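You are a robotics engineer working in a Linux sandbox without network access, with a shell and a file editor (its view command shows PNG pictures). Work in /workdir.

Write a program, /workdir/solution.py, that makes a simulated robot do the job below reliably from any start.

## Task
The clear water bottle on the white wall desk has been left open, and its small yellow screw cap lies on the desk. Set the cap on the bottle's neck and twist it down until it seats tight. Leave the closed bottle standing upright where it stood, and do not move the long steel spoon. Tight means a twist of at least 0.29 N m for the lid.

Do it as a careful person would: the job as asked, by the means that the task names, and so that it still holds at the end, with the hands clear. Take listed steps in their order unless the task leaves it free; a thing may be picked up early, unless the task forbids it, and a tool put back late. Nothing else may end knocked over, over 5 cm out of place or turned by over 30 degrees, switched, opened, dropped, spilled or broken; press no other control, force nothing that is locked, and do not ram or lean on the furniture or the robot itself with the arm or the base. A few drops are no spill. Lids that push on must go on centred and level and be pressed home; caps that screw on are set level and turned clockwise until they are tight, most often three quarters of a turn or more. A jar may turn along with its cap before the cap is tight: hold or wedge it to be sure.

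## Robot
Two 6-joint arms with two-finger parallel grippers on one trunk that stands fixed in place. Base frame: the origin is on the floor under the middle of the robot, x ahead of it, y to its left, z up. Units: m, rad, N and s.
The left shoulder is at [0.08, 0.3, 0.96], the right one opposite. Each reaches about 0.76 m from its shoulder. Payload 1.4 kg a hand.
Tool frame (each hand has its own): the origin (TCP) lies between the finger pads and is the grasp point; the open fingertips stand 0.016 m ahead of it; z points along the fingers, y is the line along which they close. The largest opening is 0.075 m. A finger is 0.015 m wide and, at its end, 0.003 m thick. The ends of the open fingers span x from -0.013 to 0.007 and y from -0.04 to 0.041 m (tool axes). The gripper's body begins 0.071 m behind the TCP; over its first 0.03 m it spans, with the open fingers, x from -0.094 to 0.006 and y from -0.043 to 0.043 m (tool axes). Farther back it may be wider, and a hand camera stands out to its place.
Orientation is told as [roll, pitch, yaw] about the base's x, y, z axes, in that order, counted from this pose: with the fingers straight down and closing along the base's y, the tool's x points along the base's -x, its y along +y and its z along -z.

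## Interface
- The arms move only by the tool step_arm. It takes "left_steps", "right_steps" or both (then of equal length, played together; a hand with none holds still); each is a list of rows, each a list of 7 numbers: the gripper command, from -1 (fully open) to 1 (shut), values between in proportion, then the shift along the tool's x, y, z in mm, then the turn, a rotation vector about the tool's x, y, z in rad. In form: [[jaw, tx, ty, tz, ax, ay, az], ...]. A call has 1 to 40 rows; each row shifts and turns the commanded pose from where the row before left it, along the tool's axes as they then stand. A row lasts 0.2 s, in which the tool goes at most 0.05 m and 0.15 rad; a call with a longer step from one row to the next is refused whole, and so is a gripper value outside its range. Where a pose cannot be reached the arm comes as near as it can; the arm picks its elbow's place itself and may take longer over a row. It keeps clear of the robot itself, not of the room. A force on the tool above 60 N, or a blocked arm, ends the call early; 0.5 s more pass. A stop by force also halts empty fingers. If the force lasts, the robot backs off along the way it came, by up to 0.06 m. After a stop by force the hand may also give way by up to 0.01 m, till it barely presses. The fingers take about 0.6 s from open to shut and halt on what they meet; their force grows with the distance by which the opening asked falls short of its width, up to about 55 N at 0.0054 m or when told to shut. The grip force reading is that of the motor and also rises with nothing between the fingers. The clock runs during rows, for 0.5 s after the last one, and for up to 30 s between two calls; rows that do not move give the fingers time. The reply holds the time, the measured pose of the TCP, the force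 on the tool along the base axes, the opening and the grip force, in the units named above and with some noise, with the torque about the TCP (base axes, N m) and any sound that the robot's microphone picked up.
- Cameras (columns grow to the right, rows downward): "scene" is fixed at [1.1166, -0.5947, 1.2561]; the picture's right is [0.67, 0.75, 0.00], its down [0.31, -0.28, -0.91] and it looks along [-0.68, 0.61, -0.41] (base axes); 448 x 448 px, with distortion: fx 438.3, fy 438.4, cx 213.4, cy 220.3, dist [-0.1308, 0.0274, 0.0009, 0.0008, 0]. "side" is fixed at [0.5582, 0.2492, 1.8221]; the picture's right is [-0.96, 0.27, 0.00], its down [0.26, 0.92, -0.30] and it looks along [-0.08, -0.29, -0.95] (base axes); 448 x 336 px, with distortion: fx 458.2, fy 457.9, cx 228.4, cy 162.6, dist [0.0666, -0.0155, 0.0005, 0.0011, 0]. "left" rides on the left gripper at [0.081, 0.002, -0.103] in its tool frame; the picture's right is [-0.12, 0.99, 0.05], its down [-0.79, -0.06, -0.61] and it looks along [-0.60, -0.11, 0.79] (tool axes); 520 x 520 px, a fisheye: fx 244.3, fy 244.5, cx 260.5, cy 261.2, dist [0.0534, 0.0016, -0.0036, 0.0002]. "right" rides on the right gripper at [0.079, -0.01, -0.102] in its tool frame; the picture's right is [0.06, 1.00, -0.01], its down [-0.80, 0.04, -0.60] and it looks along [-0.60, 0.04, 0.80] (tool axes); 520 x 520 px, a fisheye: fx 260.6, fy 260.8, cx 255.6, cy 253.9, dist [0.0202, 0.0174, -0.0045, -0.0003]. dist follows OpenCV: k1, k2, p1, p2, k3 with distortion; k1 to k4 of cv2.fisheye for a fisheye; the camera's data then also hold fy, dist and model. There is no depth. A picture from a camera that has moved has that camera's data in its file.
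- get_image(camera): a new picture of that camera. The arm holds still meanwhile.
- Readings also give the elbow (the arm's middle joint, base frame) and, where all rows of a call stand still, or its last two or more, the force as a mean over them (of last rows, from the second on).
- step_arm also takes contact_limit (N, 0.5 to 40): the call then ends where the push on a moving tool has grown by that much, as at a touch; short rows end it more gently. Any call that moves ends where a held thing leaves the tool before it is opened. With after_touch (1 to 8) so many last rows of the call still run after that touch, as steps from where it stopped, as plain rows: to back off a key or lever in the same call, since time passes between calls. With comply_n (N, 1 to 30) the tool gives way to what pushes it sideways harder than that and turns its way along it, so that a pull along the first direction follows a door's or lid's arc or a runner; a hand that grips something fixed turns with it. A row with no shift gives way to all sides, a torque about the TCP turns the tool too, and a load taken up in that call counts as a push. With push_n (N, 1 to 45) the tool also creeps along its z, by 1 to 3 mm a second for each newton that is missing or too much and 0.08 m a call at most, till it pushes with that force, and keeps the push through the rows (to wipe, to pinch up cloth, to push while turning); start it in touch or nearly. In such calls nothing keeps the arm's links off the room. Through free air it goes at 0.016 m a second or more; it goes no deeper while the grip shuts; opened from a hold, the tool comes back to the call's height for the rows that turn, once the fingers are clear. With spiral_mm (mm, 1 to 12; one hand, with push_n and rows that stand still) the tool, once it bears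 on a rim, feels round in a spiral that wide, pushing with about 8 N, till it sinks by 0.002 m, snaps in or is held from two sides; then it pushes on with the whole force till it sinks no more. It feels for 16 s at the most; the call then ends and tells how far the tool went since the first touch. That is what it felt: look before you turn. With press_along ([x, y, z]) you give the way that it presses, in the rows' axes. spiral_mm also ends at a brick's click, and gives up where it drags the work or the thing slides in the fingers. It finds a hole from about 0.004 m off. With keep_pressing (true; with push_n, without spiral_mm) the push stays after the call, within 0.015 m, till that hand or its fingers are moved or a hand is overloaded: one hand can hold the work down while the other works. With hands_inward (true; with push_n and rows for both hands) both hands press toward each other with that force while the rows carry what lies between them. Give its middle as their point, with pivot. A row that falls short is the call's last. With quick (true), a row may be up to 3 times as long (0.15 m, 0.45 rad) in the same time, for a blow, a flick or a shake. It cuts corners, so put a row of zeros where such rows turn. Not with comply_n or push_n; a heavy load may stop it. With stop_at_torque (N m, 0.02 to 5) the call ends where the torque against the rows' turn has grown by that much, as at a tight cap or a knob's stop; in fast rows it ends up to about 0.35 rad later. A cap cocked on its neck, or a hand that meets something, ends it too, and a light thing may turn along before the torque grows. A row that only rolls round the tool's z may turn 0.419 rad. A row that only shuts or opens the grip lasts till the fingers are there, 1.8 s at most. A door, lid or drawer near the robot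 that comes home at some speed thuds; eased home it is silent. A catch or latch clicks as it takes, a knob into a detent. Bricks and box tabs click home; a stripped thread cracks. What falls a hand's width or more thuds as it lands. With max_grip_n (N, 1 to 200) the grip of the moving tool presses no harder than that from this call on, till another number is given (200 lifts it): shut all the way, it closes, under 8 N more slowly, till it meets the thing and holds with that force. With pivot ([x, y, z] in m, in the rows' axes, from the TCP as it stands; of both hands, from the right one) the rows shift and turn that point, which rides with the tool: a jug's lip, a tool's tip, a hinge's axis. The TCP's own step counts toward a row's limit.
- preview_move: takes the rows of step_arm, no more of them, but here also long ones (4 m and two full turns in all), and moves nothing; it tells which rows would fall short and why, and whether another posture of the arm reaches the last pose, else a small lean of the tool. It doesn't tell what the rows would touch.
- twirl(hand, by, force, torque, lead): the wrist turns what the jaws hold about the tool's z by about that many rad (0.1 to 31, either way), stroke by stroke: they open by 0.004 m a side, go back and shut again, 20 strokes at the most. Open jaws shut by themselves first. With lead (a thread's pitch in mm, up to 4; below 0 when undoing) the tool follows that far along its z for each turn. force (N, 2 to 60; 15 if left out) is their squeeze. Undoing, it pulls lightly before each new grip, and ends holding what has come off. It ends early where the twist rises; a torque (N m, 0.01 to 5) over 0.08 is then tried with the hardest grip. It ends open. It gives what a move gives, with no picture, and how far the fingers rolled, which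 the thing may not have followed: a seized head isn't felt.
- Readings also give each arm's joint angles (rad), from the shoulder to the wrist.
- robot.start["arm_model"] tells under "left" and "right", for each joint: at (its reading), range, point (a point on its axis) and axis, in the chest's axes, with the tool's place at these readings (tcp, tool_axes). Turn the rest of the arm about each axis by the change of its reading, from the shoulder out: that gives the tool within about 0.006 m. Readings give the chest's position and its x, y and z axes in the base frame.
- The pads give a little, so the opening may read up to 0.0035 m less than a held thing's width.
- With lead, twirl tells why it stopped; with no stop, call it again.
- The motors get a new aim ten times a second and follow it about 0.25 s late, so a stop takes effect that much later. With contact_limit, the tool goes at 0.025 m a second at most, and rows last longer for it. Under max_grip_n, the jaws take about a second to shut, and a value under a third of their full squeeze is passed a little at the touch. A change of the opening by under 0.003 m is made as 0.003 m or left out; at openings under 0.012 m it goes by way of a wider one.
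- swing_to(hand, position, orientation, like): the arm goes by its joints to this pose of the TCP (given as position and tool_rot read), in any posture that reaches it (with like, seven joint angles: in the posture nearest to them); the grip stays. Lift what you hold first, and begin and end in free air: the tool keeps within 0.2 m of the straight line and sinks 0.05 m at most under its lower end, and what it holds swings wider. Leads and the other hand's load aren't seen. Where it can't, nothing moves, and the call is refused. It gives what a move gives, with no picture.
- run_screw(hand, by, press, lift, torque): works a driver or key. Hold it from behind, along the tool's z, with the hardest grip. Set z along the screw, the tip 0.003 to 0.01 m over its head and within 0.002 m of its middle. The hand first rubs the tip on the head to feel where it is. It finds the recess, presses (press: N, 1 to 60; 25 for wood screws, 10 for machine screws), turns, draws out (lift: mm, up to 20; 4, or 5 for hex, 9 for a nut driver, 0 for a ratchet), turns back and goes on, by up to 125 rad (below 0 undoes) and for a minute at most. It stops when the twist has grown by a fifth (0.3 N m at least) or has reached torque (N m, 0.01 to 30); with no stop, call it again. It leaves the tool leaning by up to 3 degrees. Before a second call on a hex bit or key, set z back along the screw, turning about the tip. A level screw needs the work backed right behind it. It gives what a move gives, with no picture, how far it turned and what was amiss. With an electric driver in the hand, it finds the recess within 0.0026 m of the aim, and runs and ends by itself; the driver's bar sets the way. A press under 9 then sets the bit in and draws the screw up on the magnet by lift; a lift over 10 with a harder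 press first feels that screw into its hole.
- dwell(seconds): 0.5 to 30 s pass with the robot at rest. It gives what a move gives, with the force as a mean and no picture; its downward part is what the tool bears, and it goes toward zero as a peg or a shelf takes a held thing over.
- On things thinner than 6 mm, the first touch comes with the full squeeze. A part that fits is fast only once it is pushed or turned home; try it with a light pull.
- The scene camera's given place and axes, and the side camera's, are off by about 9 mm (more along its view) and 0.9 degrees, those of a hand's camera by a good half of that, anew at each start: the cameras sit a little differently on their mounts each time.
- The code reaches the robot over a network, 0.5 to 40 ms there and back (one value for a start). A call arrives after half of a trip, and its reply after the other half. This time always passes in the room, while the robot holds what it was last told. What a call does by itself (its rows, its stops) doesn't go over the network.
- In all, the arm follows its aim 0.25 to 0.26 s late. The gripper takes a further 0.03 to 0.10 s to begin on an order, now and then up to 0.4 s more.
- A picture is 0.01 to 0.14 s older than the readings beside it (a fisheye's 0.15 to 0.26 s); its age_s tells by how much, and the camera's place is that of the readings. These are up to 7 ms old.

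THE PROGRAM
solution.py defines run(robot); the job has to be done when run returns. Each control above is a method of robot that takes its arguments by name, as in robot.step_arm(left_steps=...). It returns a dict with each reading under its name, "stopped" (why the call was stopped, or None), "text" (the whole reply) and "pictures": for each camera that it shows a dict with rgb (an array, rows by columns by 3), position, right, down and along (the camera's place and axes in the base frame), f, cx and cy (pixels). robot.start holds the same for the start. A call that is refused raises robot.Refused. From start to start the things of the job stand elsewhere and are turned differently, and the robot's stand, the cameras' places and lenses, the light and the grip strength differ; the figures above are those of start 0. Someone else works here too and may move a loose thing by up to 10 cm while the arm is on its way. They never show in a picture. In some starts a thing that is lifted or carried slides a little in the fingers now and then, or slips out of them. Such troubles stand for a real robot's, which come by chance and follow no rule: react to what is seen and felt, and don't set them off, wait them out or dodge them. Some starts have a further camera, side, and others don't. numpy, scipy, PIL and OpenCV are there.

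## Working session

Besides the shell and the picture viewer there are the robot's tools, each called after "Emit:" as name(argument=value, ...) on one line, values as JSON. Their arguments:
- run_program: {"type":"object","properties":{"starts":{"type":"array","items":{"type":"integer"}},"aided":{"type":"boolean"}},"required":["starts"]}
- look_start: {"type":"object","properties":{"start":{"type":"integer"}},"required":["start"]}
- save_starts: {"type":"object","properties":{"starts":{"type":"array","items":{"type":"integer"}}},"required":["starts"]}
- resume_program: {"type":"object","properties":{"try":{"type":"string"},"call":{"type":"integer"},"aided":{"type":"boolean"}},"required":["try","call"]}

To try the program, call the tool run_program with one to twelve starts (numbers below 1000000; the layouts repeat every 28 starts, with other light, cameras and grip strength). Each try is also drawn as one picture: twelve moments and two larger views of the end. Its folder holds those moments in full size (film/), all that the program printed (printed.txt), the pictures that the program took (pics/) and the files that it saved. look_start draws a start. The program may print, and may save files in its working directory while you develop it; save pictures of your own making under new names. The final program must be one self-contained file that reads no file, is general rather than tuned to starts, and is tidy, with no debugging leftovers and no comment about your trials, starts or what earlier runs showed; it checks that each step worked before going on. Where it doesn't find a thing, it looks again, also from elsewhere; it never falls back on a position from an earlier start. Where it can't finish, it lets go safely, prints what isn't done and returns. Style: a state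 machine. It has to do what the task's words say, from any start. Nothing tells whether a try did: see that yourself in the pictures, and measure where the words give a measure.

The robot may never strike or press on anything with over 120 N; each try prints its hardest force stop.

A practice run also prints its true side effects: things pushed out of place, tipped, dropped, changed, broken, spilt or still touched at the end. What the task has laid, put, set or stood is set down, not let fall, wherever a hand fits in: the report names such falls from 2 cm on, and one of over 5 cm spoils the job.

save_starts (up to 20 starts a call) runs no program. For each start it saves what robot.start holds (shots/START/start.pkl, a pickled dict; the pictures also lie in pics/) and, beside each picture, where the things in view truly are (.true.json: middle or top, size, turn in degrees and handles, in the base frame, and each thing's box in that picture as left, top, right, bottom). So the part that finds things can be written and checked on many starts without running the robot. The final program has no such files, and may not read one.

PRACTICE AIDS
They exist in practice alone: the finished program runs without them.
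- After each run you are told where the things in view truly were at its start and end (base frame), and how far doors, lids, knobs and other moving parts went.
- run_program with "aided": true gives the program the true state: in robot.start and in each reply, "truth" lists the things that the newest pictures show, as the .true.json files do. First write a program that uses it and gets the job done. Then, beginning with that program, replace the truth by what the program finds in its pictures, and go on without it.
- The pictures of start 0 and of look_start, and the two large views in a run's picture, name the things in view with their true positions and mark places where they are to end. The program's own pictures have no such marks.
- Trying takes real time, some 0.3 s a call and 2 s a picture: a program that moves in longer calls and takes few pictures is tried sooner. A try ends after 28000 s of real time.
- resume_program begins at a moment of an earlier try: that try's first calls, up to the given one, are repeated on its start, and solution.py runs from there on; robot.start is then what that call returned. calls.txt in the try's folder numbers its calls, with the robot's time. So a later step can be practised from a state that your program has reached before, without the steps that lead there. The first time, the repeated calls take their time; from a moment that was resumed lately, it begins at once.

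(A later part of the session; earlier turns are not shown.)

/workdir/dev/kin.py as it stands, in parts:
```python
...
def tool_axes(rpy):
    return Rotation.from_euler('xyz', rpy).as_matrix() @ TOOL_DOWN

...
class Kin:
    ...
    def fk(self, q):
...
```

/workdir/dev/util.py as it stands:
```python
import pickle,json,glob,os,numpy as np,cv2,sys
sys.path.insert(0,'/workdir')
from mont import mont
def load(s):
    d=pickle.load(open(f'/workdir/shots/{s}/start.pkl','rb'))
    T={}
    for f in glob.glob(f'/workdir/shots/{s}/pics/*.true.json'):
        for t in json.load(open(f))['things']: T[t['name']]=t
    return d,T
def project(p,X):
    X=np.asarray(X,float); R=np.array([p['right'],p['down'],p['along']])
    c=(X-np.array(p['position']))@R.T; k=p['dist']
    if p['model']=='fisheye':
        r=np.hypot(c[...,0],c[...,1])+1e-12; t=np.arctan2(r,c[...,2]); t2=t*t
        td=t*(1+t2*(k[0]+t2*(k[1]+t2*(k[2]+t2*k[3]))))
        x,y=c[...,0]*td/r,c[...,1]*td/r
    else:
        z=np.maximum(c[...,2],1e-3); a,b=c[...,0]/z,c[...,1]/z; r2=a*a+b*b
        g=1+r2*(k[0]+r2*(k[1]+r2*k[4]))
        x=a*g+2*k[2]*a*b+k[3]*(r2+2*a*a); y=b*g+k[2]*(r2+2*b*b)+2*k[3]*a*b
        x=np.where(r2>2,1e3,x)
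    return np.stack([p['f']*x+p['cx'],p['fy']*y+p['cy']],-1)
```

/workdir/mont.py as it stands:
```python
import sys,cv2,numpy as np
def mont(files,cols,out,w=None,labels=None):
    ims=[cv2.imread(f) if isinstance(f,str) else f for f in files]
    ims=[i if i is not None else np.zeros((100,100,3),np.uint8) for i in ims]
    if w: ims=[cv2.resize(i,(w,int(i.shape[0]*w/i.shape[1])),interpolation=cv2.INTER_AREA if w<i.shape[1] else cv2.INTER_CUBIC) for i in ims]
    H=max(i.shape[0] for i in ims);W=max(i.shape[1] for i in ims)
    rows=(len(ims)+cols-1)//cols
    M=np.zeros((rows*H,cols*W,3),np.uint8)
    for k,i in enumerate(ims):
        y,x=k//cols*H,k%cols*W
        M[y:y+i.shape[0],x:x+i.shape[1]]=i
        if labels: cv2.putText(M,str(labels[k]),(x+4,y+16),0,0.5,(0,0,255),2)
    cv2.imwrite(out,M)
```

View /workdir/m1.png

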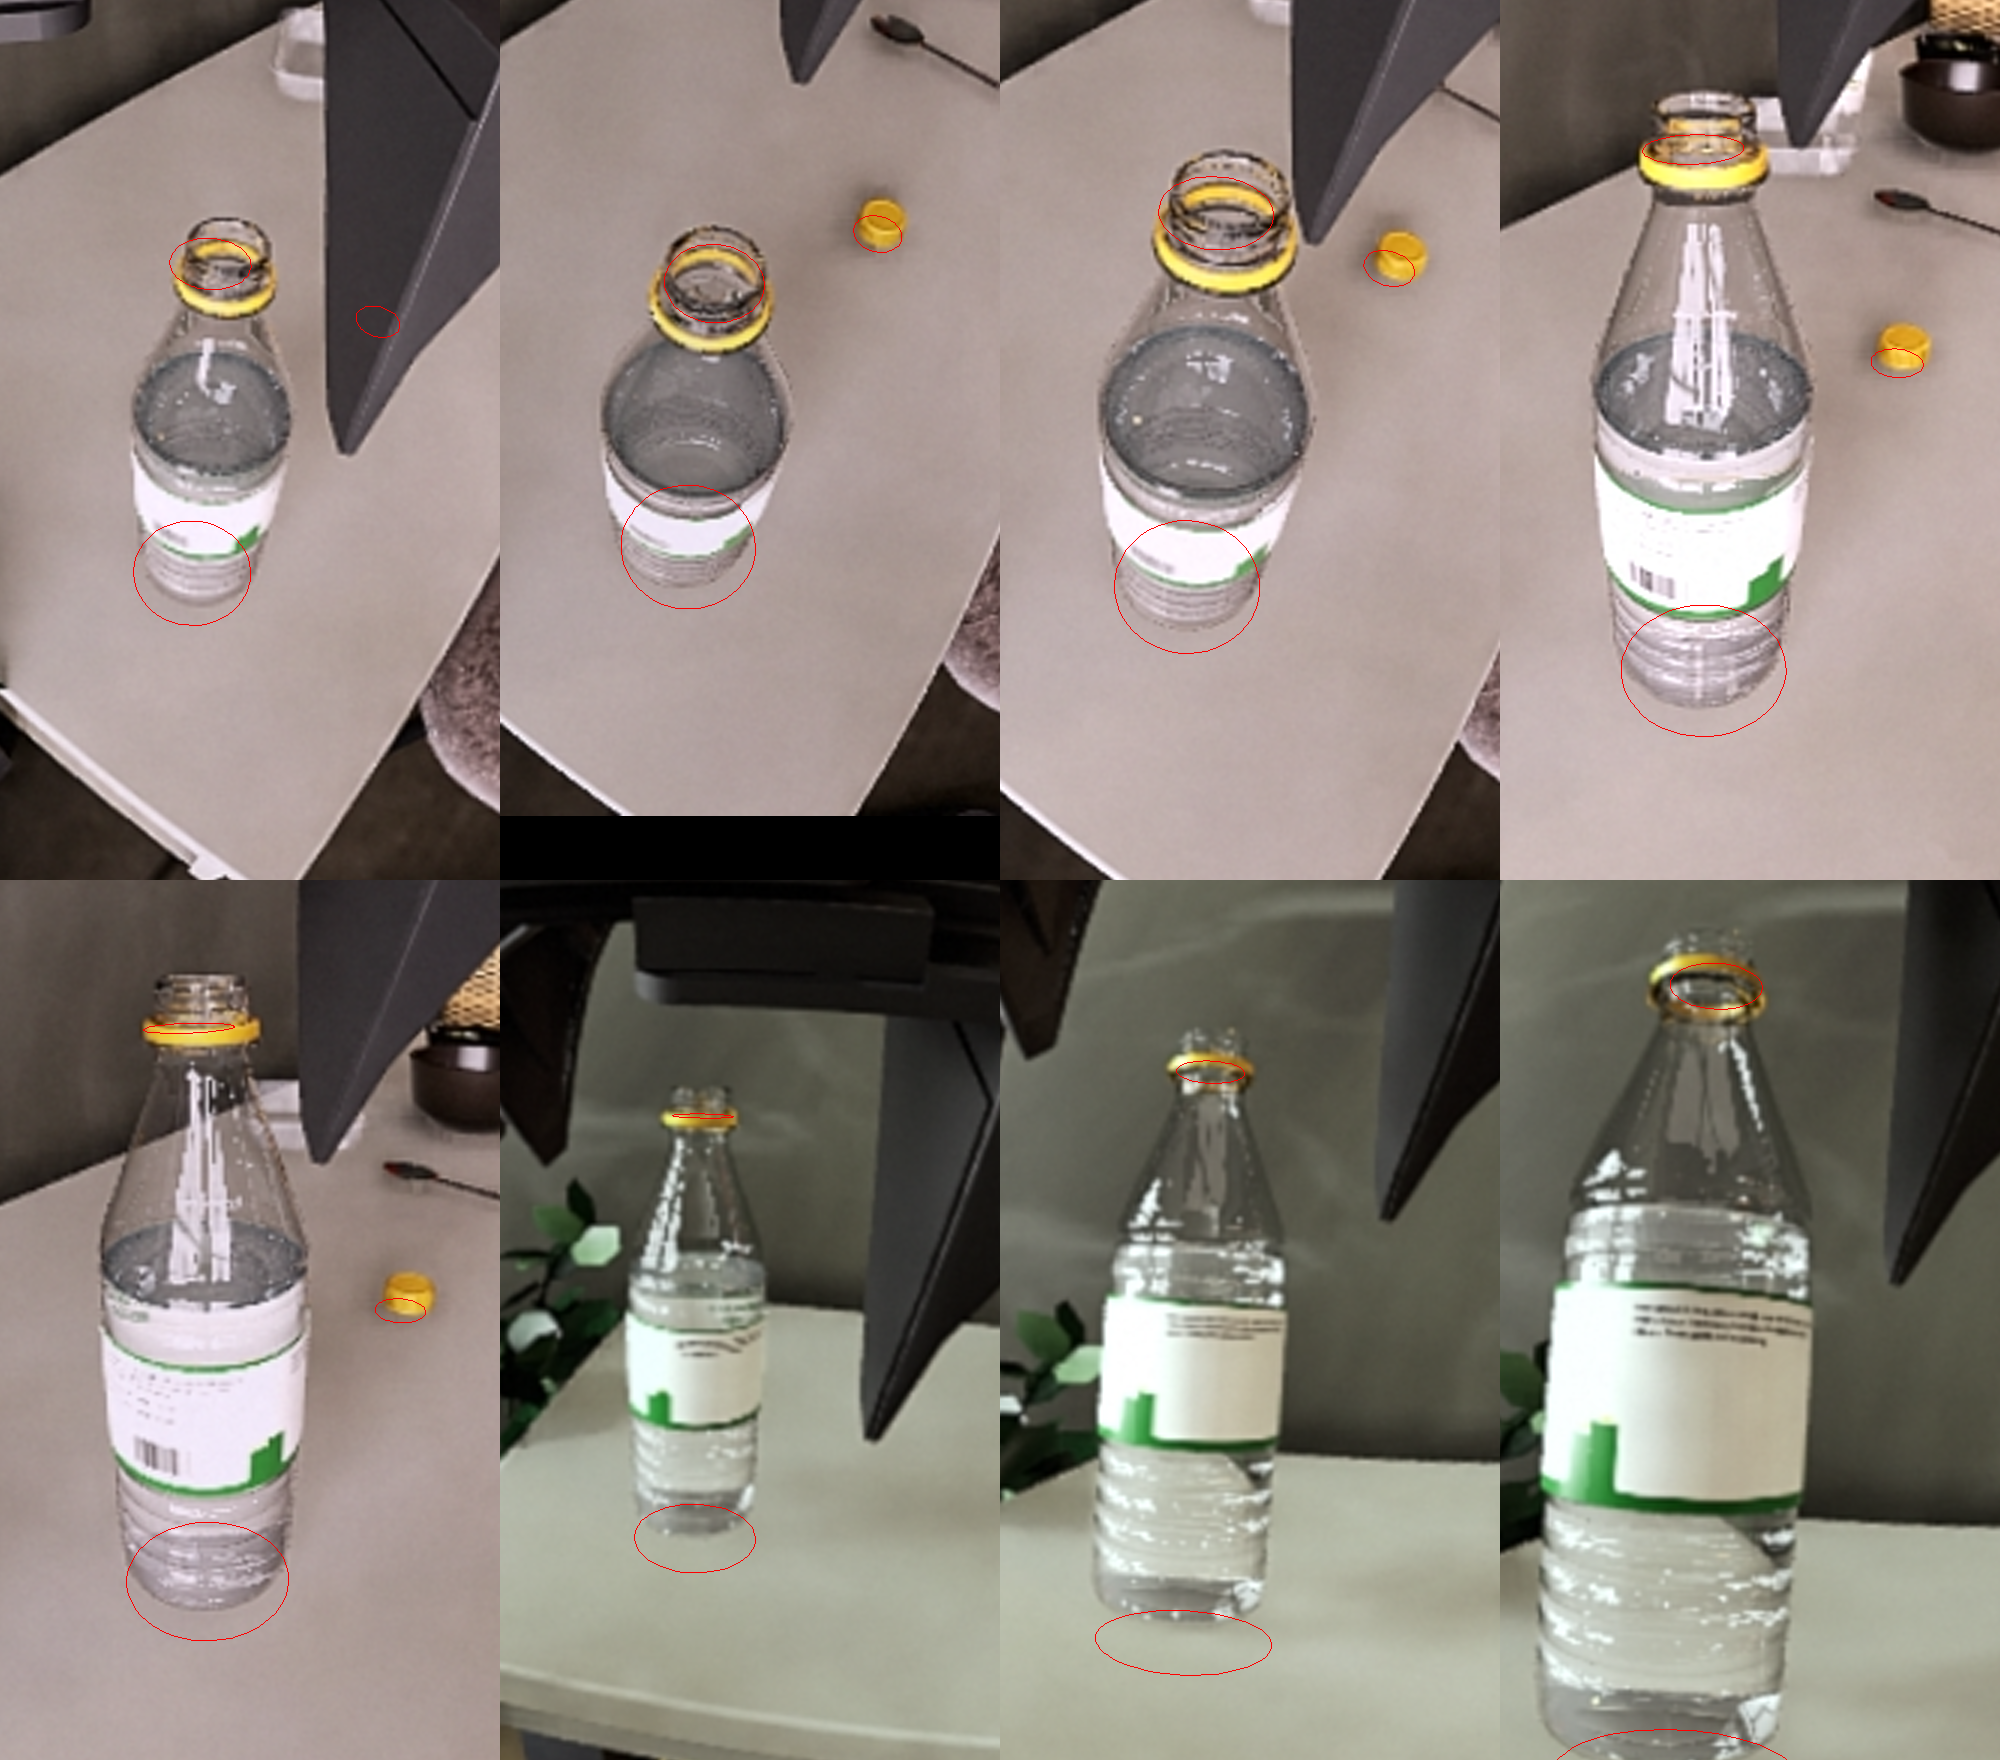

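```bash
cd /workdir/dev; cat > t3.py <<'E'
from util import *; from kin import *
ims=[]
for s in (7,21,35,23):
    d,T=load(s); p=d['pictures']['scene']; k=3
    im=cv2.resize(p['rgb'][...,::-1],None,fx=k,fy=k,interpolation=cv2.INTER_CUBIC)
    im=(255*(im/255.)**0.6).astype(np.uint8)
    P=np.array(d['right_position']);R=tool_axes(d['right_tool_rot'])
    def line(a,b,c=(0,0,255)):
        uv=((project(p,P+np.array([a,b])@R.T)+.5)*k).astype(int); cv2.line(im,tuple(uv[0]),tuple(uv[1]),c,1)
    for z in(-0.071,-0.101):
        q=[(-0.094,-0.043,z),(0.006,-0.043,z),(0.006,0.043,z),(-0.094,0.043,z)]
        for i in range(4): line(q[i],q[(i+1)%4])
    line((-0.044,0,0),(-0.044,0,-0.24),(0,255,0)); line((0,-0.0375,0.016),(0,0.0375,0.016),(255,255,0)); line((0.08,0,-0.103),(0,0,0),(255,0,255))
    m=((project(p,P+[0.02,0,0.12])+0.5)*k).astype(int)
    im=cv2.copyMakeBorder(im,600,600,600,600,0)
    ims.append(im[m[1]+100:m[1]+1100,m[0]+280:m[0]+920])
mont(ims[:3],3,'../m1.png')
ims=[]
for s in range(40):
    d,T=load(s)
    for c in('side','scene'):
        p=d['pictures'][c]
        C=np.array(T['lid']['centre']) if 'lid' in T else np.array([0.635,0.145,0.741])
        m=project(p,C).astype(int); im=cv2.copyMakeBorder(p['rgb'][...,::-1],30,30,30,30,0)
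        ims.append(cv2.resize(im[m[1]+8:m[1]+52,m[0]+8:m[0]+52],(120,120),interpolation=cv2.INTER_CUBIC))
mont(ims,16,'../m2.png',labels=[i//2 for i in range(80)])
E
python3 t3.py
```

```text
(no output)
```

View /workdir/m1.png

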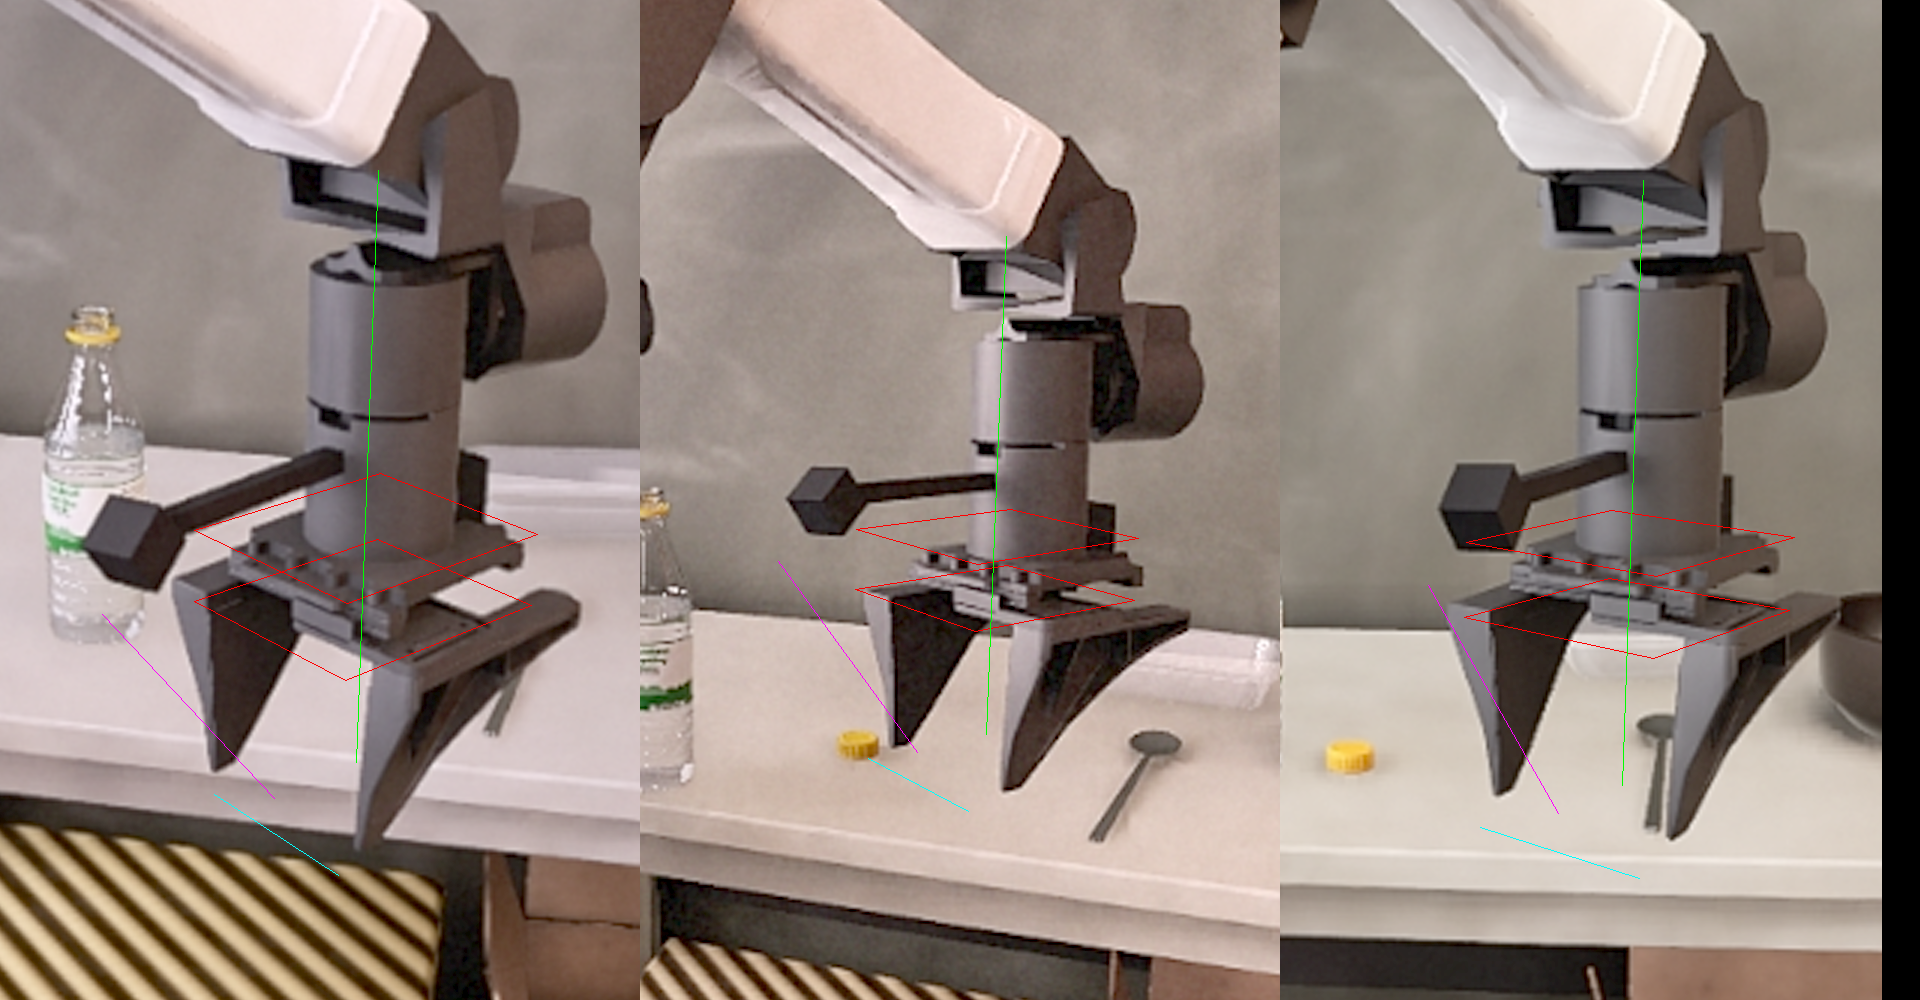

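View /workdir/m2.png

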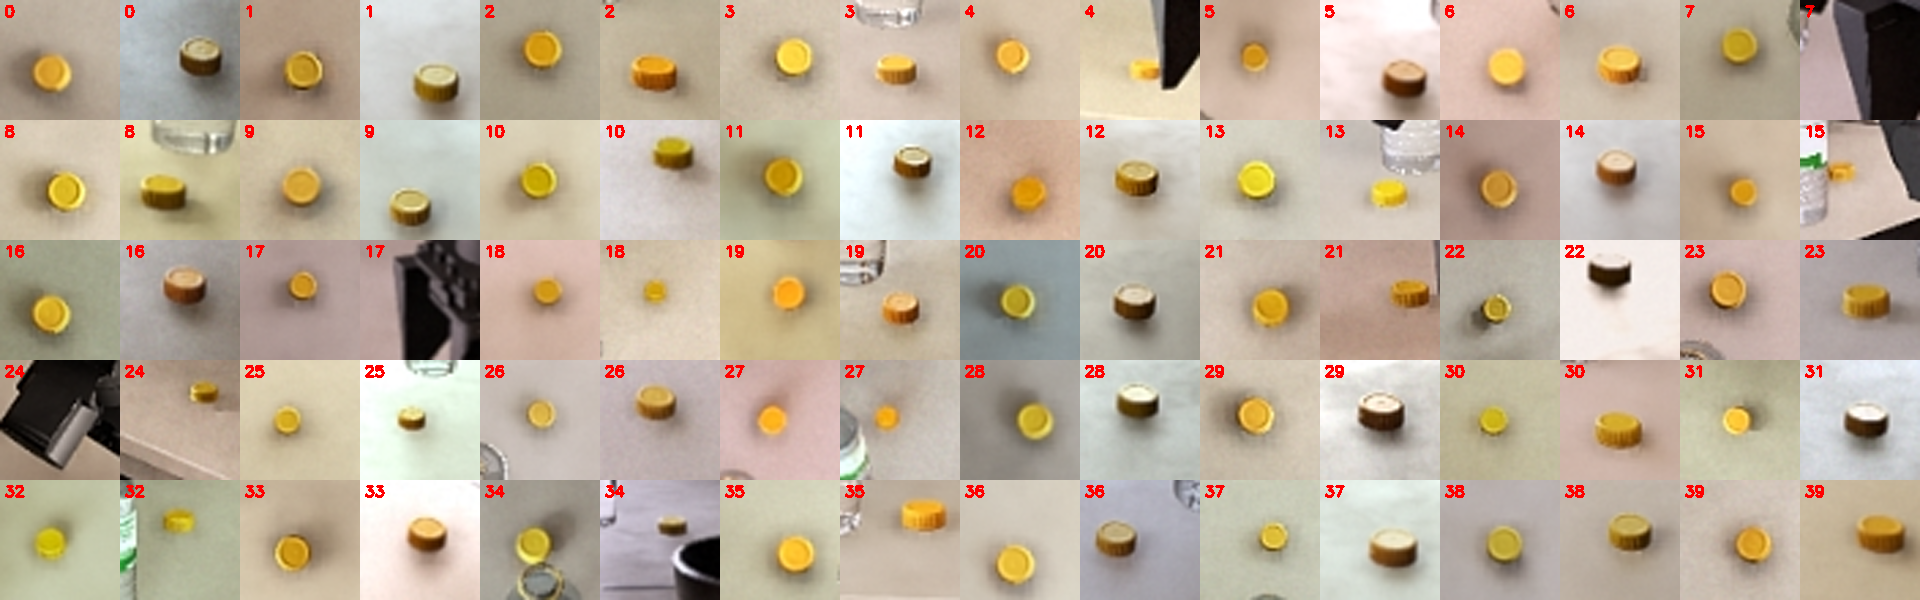

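```bash
cd /workdir/dev; cat > t4.py <<'E'
from util import *; from kin import *
ims=[]
for s,h in ((2,'left'),(3,'left'),(17,'left'),(24,'right')):
    d,T=load(s); p=d['pictures'][h]; k=4
    im=cv2.resize(p['rgb'][...,::-1],None,fx=k,fy=k,interpolation=cv2.INTER_CUBIC)
    im=(255*(im/255.)**0.7).astype(np.uint8)
    P=np.array(d[h+'_position']);R=tool_axes(d[h+'_tool_rot'])
    def line(a,b,c=(0,0,255)):
        uv=((project(p,P+np.linspace(a,b,10)@R.T)+.5)*k).astype(np.int32); cv2.polylines(im,[uv],False,c,1)
    for y in(-1,1):
        line((0.006,y*0.0375,0.016),(0.006,y*0.0375,-0.07)); line((0.006,y*0.0375,0.016),(-0.008,y*0.0375,0.016),(0,255,0));line((0.006,y*0.0375,0.016),(0.006,y*0.0405,0.016),(255,0,0))
    m=((project(p,P)+0.5)*k).astype(int)
    ims.append(im[m[1]-150:m[1]+450,m[0]-490:m[0]+490])
mont(ims,2,'../m1.png')
E
python3 t4.py
```

```text
(no output)
```

View /workdir/m1.png

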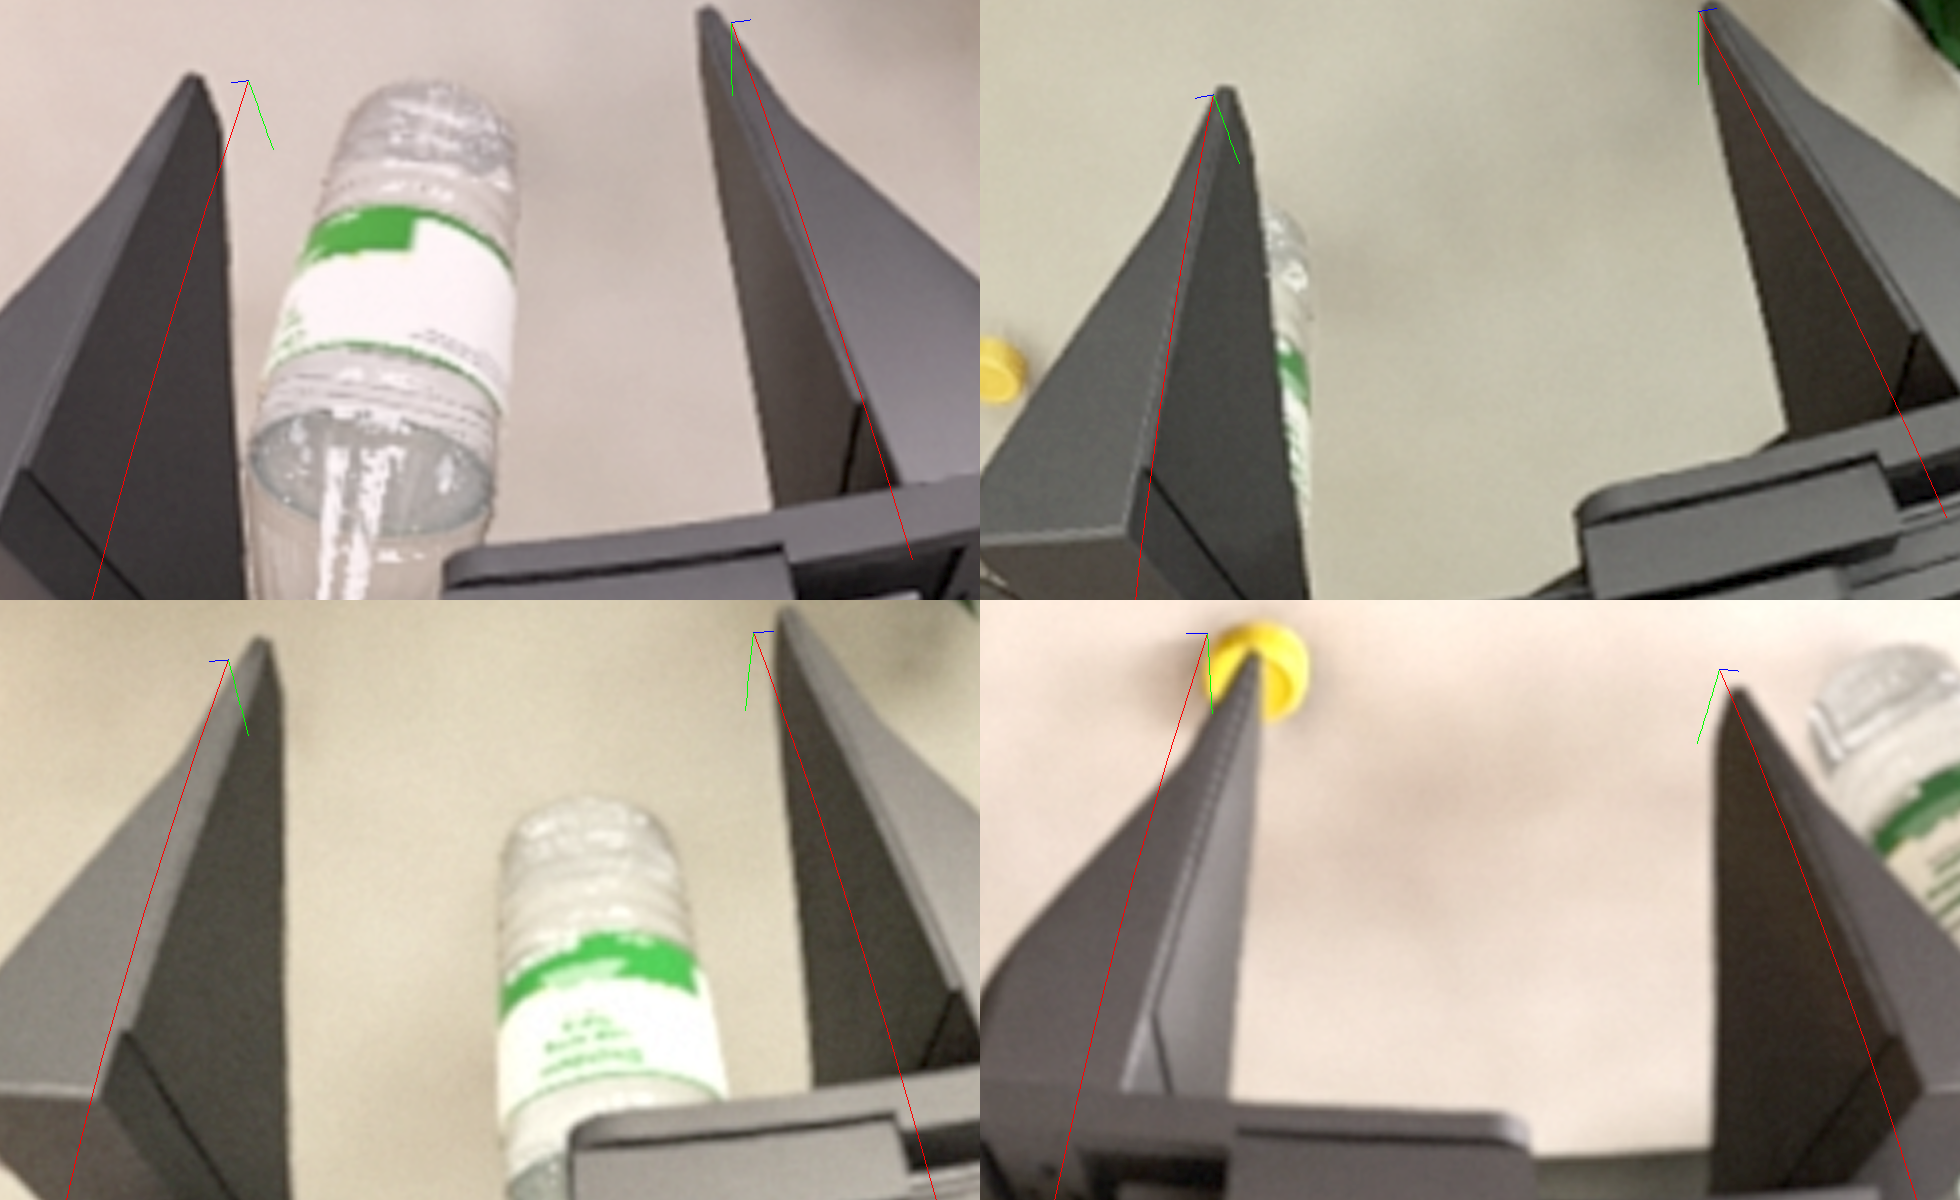

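```bash
cd /workdir
mkdir -p dev/parts; cat > dev/parts/p1_geom.py <<'E'


# ---------------------------------------------------------------- geometry

UP = np.array([0.0, 0.0, 1.0])
TOOL_DOWN = np.diag([-1.0, 1.0, -1.0])
rad = np.radians


def norm(v):
    return np.linalg.norm(v, axis=-1)


def unit(v):
    v = np.asarray(v, float)
    return v / np.maximum(norm(v), 1e-12)[..., None]


def turn(vector):
    return Rotation.from_rotvec(vector).as_matrix()


def turn_of(matrix):
    return Rotation.from_matrix(matrix).as_rotvec()


def tipping(axis):
    """The least rotation that takes the base's z to `axis`."""
    cross = np.cross(UP, axis)
    return turn(unit(cross) * np.arctan2(norm(cross), axis[2]))


def level(heading):
    heading = np.asarray(heading, float)
    return np.stack([np.cos(heading), np.sin(heading), 0 * heading], -1)


def attitude(heading, lean):
    """Tool axes whose fingers close level and lean from straight down toward `heading`."""
    return turn([0, 0, heading]) @ turn([0, -lean, 0]) @ TOOL_DOWN


class Pose(NamedTuple):
    position: np.ndarray
    axes: np.ndarray

    def place(self, local):
        return self.position + np.asarray(local) @ self.axes.T

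    def local(self, point):
        return (np.asarray(point) - self.position) @ self.axes

    def shifted(self, by):
        return Pose(self.position + by, self.axes)

    def turned(self, vector, about):
        rotation = turn(vector)
        return Pose(about + rotation @ (self.position - about), rotation @ self.axes)


def pose_holding(point, local, axes):
    """The pose with these axes that has its own point `local` at `point`."""
    return Pose(point - axes @ np.asarray(local), axes)


def straight_path(start, end, step=0.02, swing=0.08):
    shift, rotation = end.position - start.position, turn_of(end.axes @ start.axes.T)
    count = int(max(1, np.ceil(norm(shift) / step), np.ceil(norm(rotation) / swing)))
    return [Pose(start.position + shift * t, turn(rotation * t) @ start.axes)
            for t in np.arange(1, count + 1) / count]
E
cat > dev/parts/p0_head.py <<'E'
from typing import NamedTuple

import cv2
import numpy as np
from scipy import ndimage
from scipy.spatial.transform import Rotation
E
cat > dev/parts/p2_link.py <<'E'


# -------------------------------------------------------------- kinematics

class Linkage:
    """Closed-form kinematics of one arm.

    A posture is: the heading of the arm's plane, the elevations of upper arm,
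    forearm and wrist link in that plane, the wrist's yaw and the hand's roll.
    """

    def __init__(self, model, chest):
        point, axis = np.array(model["point"]) + chest, np.array(model["axis"])
        at, limits = np.array(model["at"]), np.array(model["range"])
        axes = Rotation.from_matrix(np.array(model["tool_axes"]).T).as_matrix()
        wrist = point[6] + axis[6] * ((point[5] - point[6]) @ axis[6])
        links = np.diff([point[1], point[3], point[4], wrist], axis=0)
        self.base = np.array([*point[0, :2], point[1, 2]])
        self.offset = norm(point[1] - self.base)
        self.lengths = norm(links)
        self.wrist = (wrist - model["tcp"] - chest) @ axes
        rises = np.arctan2(links[:, 2], links @ np.cross(axis[1], UP))
        bends = -np.diff([0.0, *rises])
        self.bend_limits = limits[[1, 3, 4]] + (bends - at[[1, 3, 4]])[:, None]
        self.yaw_limit = np.ptp(limits[5]) / 2
        self.roll_limit = np.ptp(limits[6]) / 2

    def bearing(self, point):
        return np.arctan2(point[1] - self.base[1], point[0] - self.base[0])

    def distance(self, point):
        return norm((point - self.base)[..., :2])

    def solve(self, pose):
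        """The posture for a pose, and the angle it has to spare (below 0: out of reach)."""
        wrist = pose.place(self.wrist)
        heading = self.bearing(wrist)
        out, across = level(heading), level(heading + np.pi / 2)
        finger = pose.axes[:, 2]
        yaw = np.arcsin(np.clip(finger @ across, -1, 1))
        third = np.arctan2(finger[2], finger @ out)
        side = np.cos(yaw) * across - np.sin(yaw) * (np.cos(third) * out + np.sin(third) * UP)
        roll = np.arctan2(-side @ pose.axes[:, 0], side @ pose.axes[:, 1])
        upper, fore, link = self.lengths
        r = self.distance(wrist) - self.offset - link * np.cos(third)
        z = wrist[2] - self.base[2] - link * np.sin(third)
        stretch = (r * r + z * z - upper ** 2 - fore ** 2) / (2 * upper * fore)
        bend = np.arccos(np.clip(stretch, -1, 1))
        first = np.arctan2(z, r) + np.arctan2(fore * np.sin(bend), upper + fore * np.cos(bend))
        bends = np.array([-first, bend, first - bend - third])
        spare = min((bends - self.bend_limits[:, 0]).min(), (self.bend_limits[:, 1] - bends).min(),
                    self.yaw_limit - abs(yaw), self.roll_limit - abs(roll), 4 * (1 - stretch))
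        return np.array([heading, first, first - bend, third, yaw, roll]), spare

    def joints(self, posture):
        """Shoulder, elbow, the wrist's pitch joint and the wrist's middle."""
        out, rises = level(posture[0]), posture[1:4, None]
        links = self.lengths[:, None] * (np.cos(rises) * out + np.sin(rises) * UP)
        return np.cumsum([self.base + self.offset * out, *links], axis=0)

    def pose(self, posture):
        heading, _, _, third, yaw, roll = posture
        axes = attitude(heading, third + np.pi / 2) @ turn([-yaw, 0, 0]) @ turn([0, 0, -roll])
        return pose_holding(self.joints(posture)[3], self.wrist, axes)

    def swing_path(self, start, end, step=0.03, swing=0.1):
        """Poses on the way by the joints, which stays within reach."""
        a, b = self.solve(start)[0], self.solve(end)[0]
        count = int(max(1, np.ceil(1.3 * len(straight_path(start, end, step, swing))),
                        np.ceil(np.abs(b - a).max() / swing)))
        return [self.pose(a + (b - a) * t) for t in np.arange(1, count) / count] + [end]
E
cat > dev/t5.py <<'E'
from util import *
exec(''.join(open(f'parts/{n}.py').read() for n in('p0_head','p1_geom','p2_link')))
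import kin
d,T=load(0)
for h in('left','right'):
    L=Linkage(d['arm_model'][h],np.array(d['chest position'])); K=kin.Kin(d['arm_model'][h],np.array(d['chest position']))
    print(L.base,L.offset,L.lengths,L.wrist,np.degrees(L.bend_limits),L.yaw_limit,L.roll_limit)
    rng=np.random.default_rng(0)
    for i in range(5):
        q=K.at+rng.uniform(-.5,.5,6)*[1,1,1,1,1,3]; p,R,_,_=K.fk(q); P=Pose(p,R)
        a,sp=L.solve(P); Q=L.pose(a)
        print(norm(Q.position-p).round(5),norm(turn_of(Q.axes@R.T)).round(5),round(sp,3),np.minimum(q-K.range[:,0],K.range[:,1]-q).min().round(3))
E
cd dev; python3 t5.py
```

```text
[0.0599 0.3    0.9598] 0.020000249998437525 [0.26403587 0.25217089 0.07398891] [-4.39571703e-02  5.25151930e-05 -1.66299901e-01] [[-177.99488746   28.00521228]
 [ -11.76243872  161.23758386]
 [ -74.24256393  101.75746566]] 1.53589 2.05949
0.0 0.0 0.827 0.827
0.0 0.0 0.054 0.054
0.0 0.0 0.813 0.813
0.0 0.0 0.865 0.865
0.0 0.0 0.008 0.008
[ 0.0599 -0.3     0.9598] 0.020000249998437525 [0.26399072 0.25226601 0.07395936] [-4.39711246e-02  3.25508987e-05 -1.66258848e-01] [[-178.00365725   27.99644249]
 [ -11.74916053  161.25086205]
 [ -74.22908157  101.77094802]] 1.53589 2.05949
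0.0 0.0 0.827 0.827
0.0 0.0 0.059 0.059
0.0 0.0 0.818 0.818
0.0 0.0 0.87 0.869
0.0 0.0 0.013 0.013
```

```bash
cd /workdir; cat > dev/parts/p3_arm.py <<'E'


# -------------------------------------------------------------------- arms

OPENING = 0.075


class Trouble(Exception):
    """A step did not work out."""


class Arm:
    """One arm. Every move is counted from where the tool is read to be."""

    def __init__(self, robot, name):
        self.robot, self.name = robot, name
        self.link = Linkage(robot.start["arm_model"][name], np.array(robot.start["chest position"]))
        self.jaw = -1.0
        self.read(robot.start)
        self.home = self.pose

    def read(self, reply):
        value = lambda key: np.array(reply[f"{self.name}_{key}"], float)
        axes = Rotation.from_euler("xyz", value("tool_rot")).as_matrix() @ TOOL_DOWN
        self.pose = Pose(value("position"), axes)
        self.force, self.moment = value("contact_force"), value("moment")
        self.width = float(value("width"))
        self.stopped = reply["stopped"]

    def follow(self, path, rest=1, **options):
        """Runs through the poses and rests for some rows. False if the move was stopped."""
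        poses = [self.pose, *path]
        rows = [[self.jaw, *(1000 * a.local(b.position)).tolist(), *turn_of(a.axes.T @ b.axes).tolist()]
                for a, b in zip(poses, poses[1:])]
        rows += [[self.jaw, 0, 0, 0, 0, 0, 0]] * rest
        for first in range(0, len(rows), 40):
            self.read(self.robot.step_arm(**{f"{self.name}_steps": rows[first:first + 40]}, **options))
            if self.stopped:
                return False
        return True

    def move(self, target, step=0.02, **options):
        return self.follow(straight_path(self.pose, target, step), **options)

    def settle(self, target, within=0.001, tries=3):
        """Takes up what the soft joints leave over."""
        for _ in range(tries):
            if norm(target.position - self.pose.position) < within \
                    and norm(turn_of(target.axes @ self.pose.axes.T)) < rad(0.6):
                break
            self.move(target, step=0.01)

    def open(self, width=OPENING):
        self.jaw = 1 - 2 * width / OPENING
        self.follow([], rest=3)

    def shut(self, force):
        self.jaw = 1.0
        self.follow([], rest=7, max_grip_n=force)
E
cat > dev/logwrap.py <<'E'


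import pickle as _pk
class Spy:
    """Dev only: logs every call."""
    def __init__(s, robot):
        s._r = robot; s.start = robot.start; s.Refused = robot.Refused; s.log = []; s.tag = ''
    def __getattr__(s, name):
        f = getattr(s._r, name)
        def call(**kw):
            rep = f(**kw); s.log.append((s.tag, name, kw, rep)); return rep
        return call
    def save(s):
        _pk.dump((s.start, s.log), open('log.pkl', 'wb'))
    def truth(s):
        T = {t['name']: t for t in s.start.get('truth', [])}
        for _, _, _, rep in s.log:
            T.update({t['name']: t for t in rep.get('truth', [])})
        return T
E
cat > dev/e2.py <<'E'

def run(robot):
    robot=Spy(robot); T=robot.truth()
    B=np.array(T['water bottle']['centre']); top=B+[0,0,0.1065]
    s=1 if B[1]>-0.05 else -1
    N,F=[Arm(robot,n) for n in (('left','right') if s>0 else ('right','left'))]
    def go(a,p,tag):
        print(tag,a.link.solve(p)[1])
        a.follow(a.link.swing_path(a.pose,p),rest=2); robot.tag=tag; robot.get_image(camera=a.name)
    try:
        for a in (N,F):
            p=a.pose.position; hd=a.link.bearing(p)
            a.move(Pose(p+[0,0,0.13],attitude(hd,rad(10))))
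        go(N,Pose(np.array([0.40,0.24*s,1.06]),attitude(rad(-15*s),rad(28))),'surveyN')
        go(F,Pose(np.array([0.36,-0.12*s,1.05]),attitude(rad(40*s),rad(28))),'surveyF')
        hd=N.link.bearing(B); r=N.link.distance(B)
        lean=next(l for l in range(20,80,2) if N.link.solve(Pose(top+UP*0.07,attitude(hd,rad(l))))[1]>0.15)
        go(N,Pose(top+UP*0.08-level(hd)*0.07,attitude(hd,rad(lean))),'far')
        go(N,Pose(top+UP*0.055,attitude(hd,rad(lean))),'over')
        go(N,Pose(top+UP*0.05,attitude(hd-rad(30*s),rad(lean+4))),'over2')
        go(N,Pose(top+UP*0.05,attitude(hd+rad(20*s),rad(lean+4))),'over3')
        go(N,Pose(top+UP*0.04-level(hd)*0.03,attitude(hd,rad(max(lean,45)))),'pre')
        go(N,Pose(np.array([0.36,0.33*s,1.10]),attitude(rad(0),rad(35))),'away')
        hd=F.link.bearing(B); r=F.link.distance(B)
        go(F,Pose(B-level(hd)*0.2+UP*0.08,attitude(hd,rad(55))),'Ffar')
        go(F,Pose(B-level(hd)*max(0.1,r-0.68)+UP*0.025,attitude(hd,rad(68))),'Fnear')
    finally:
        robot.save()
E
cat dev/parts/p[0-3]*.py dev/logwrap.py dev/e2.py > solution.py
```

```text
(no output)
```

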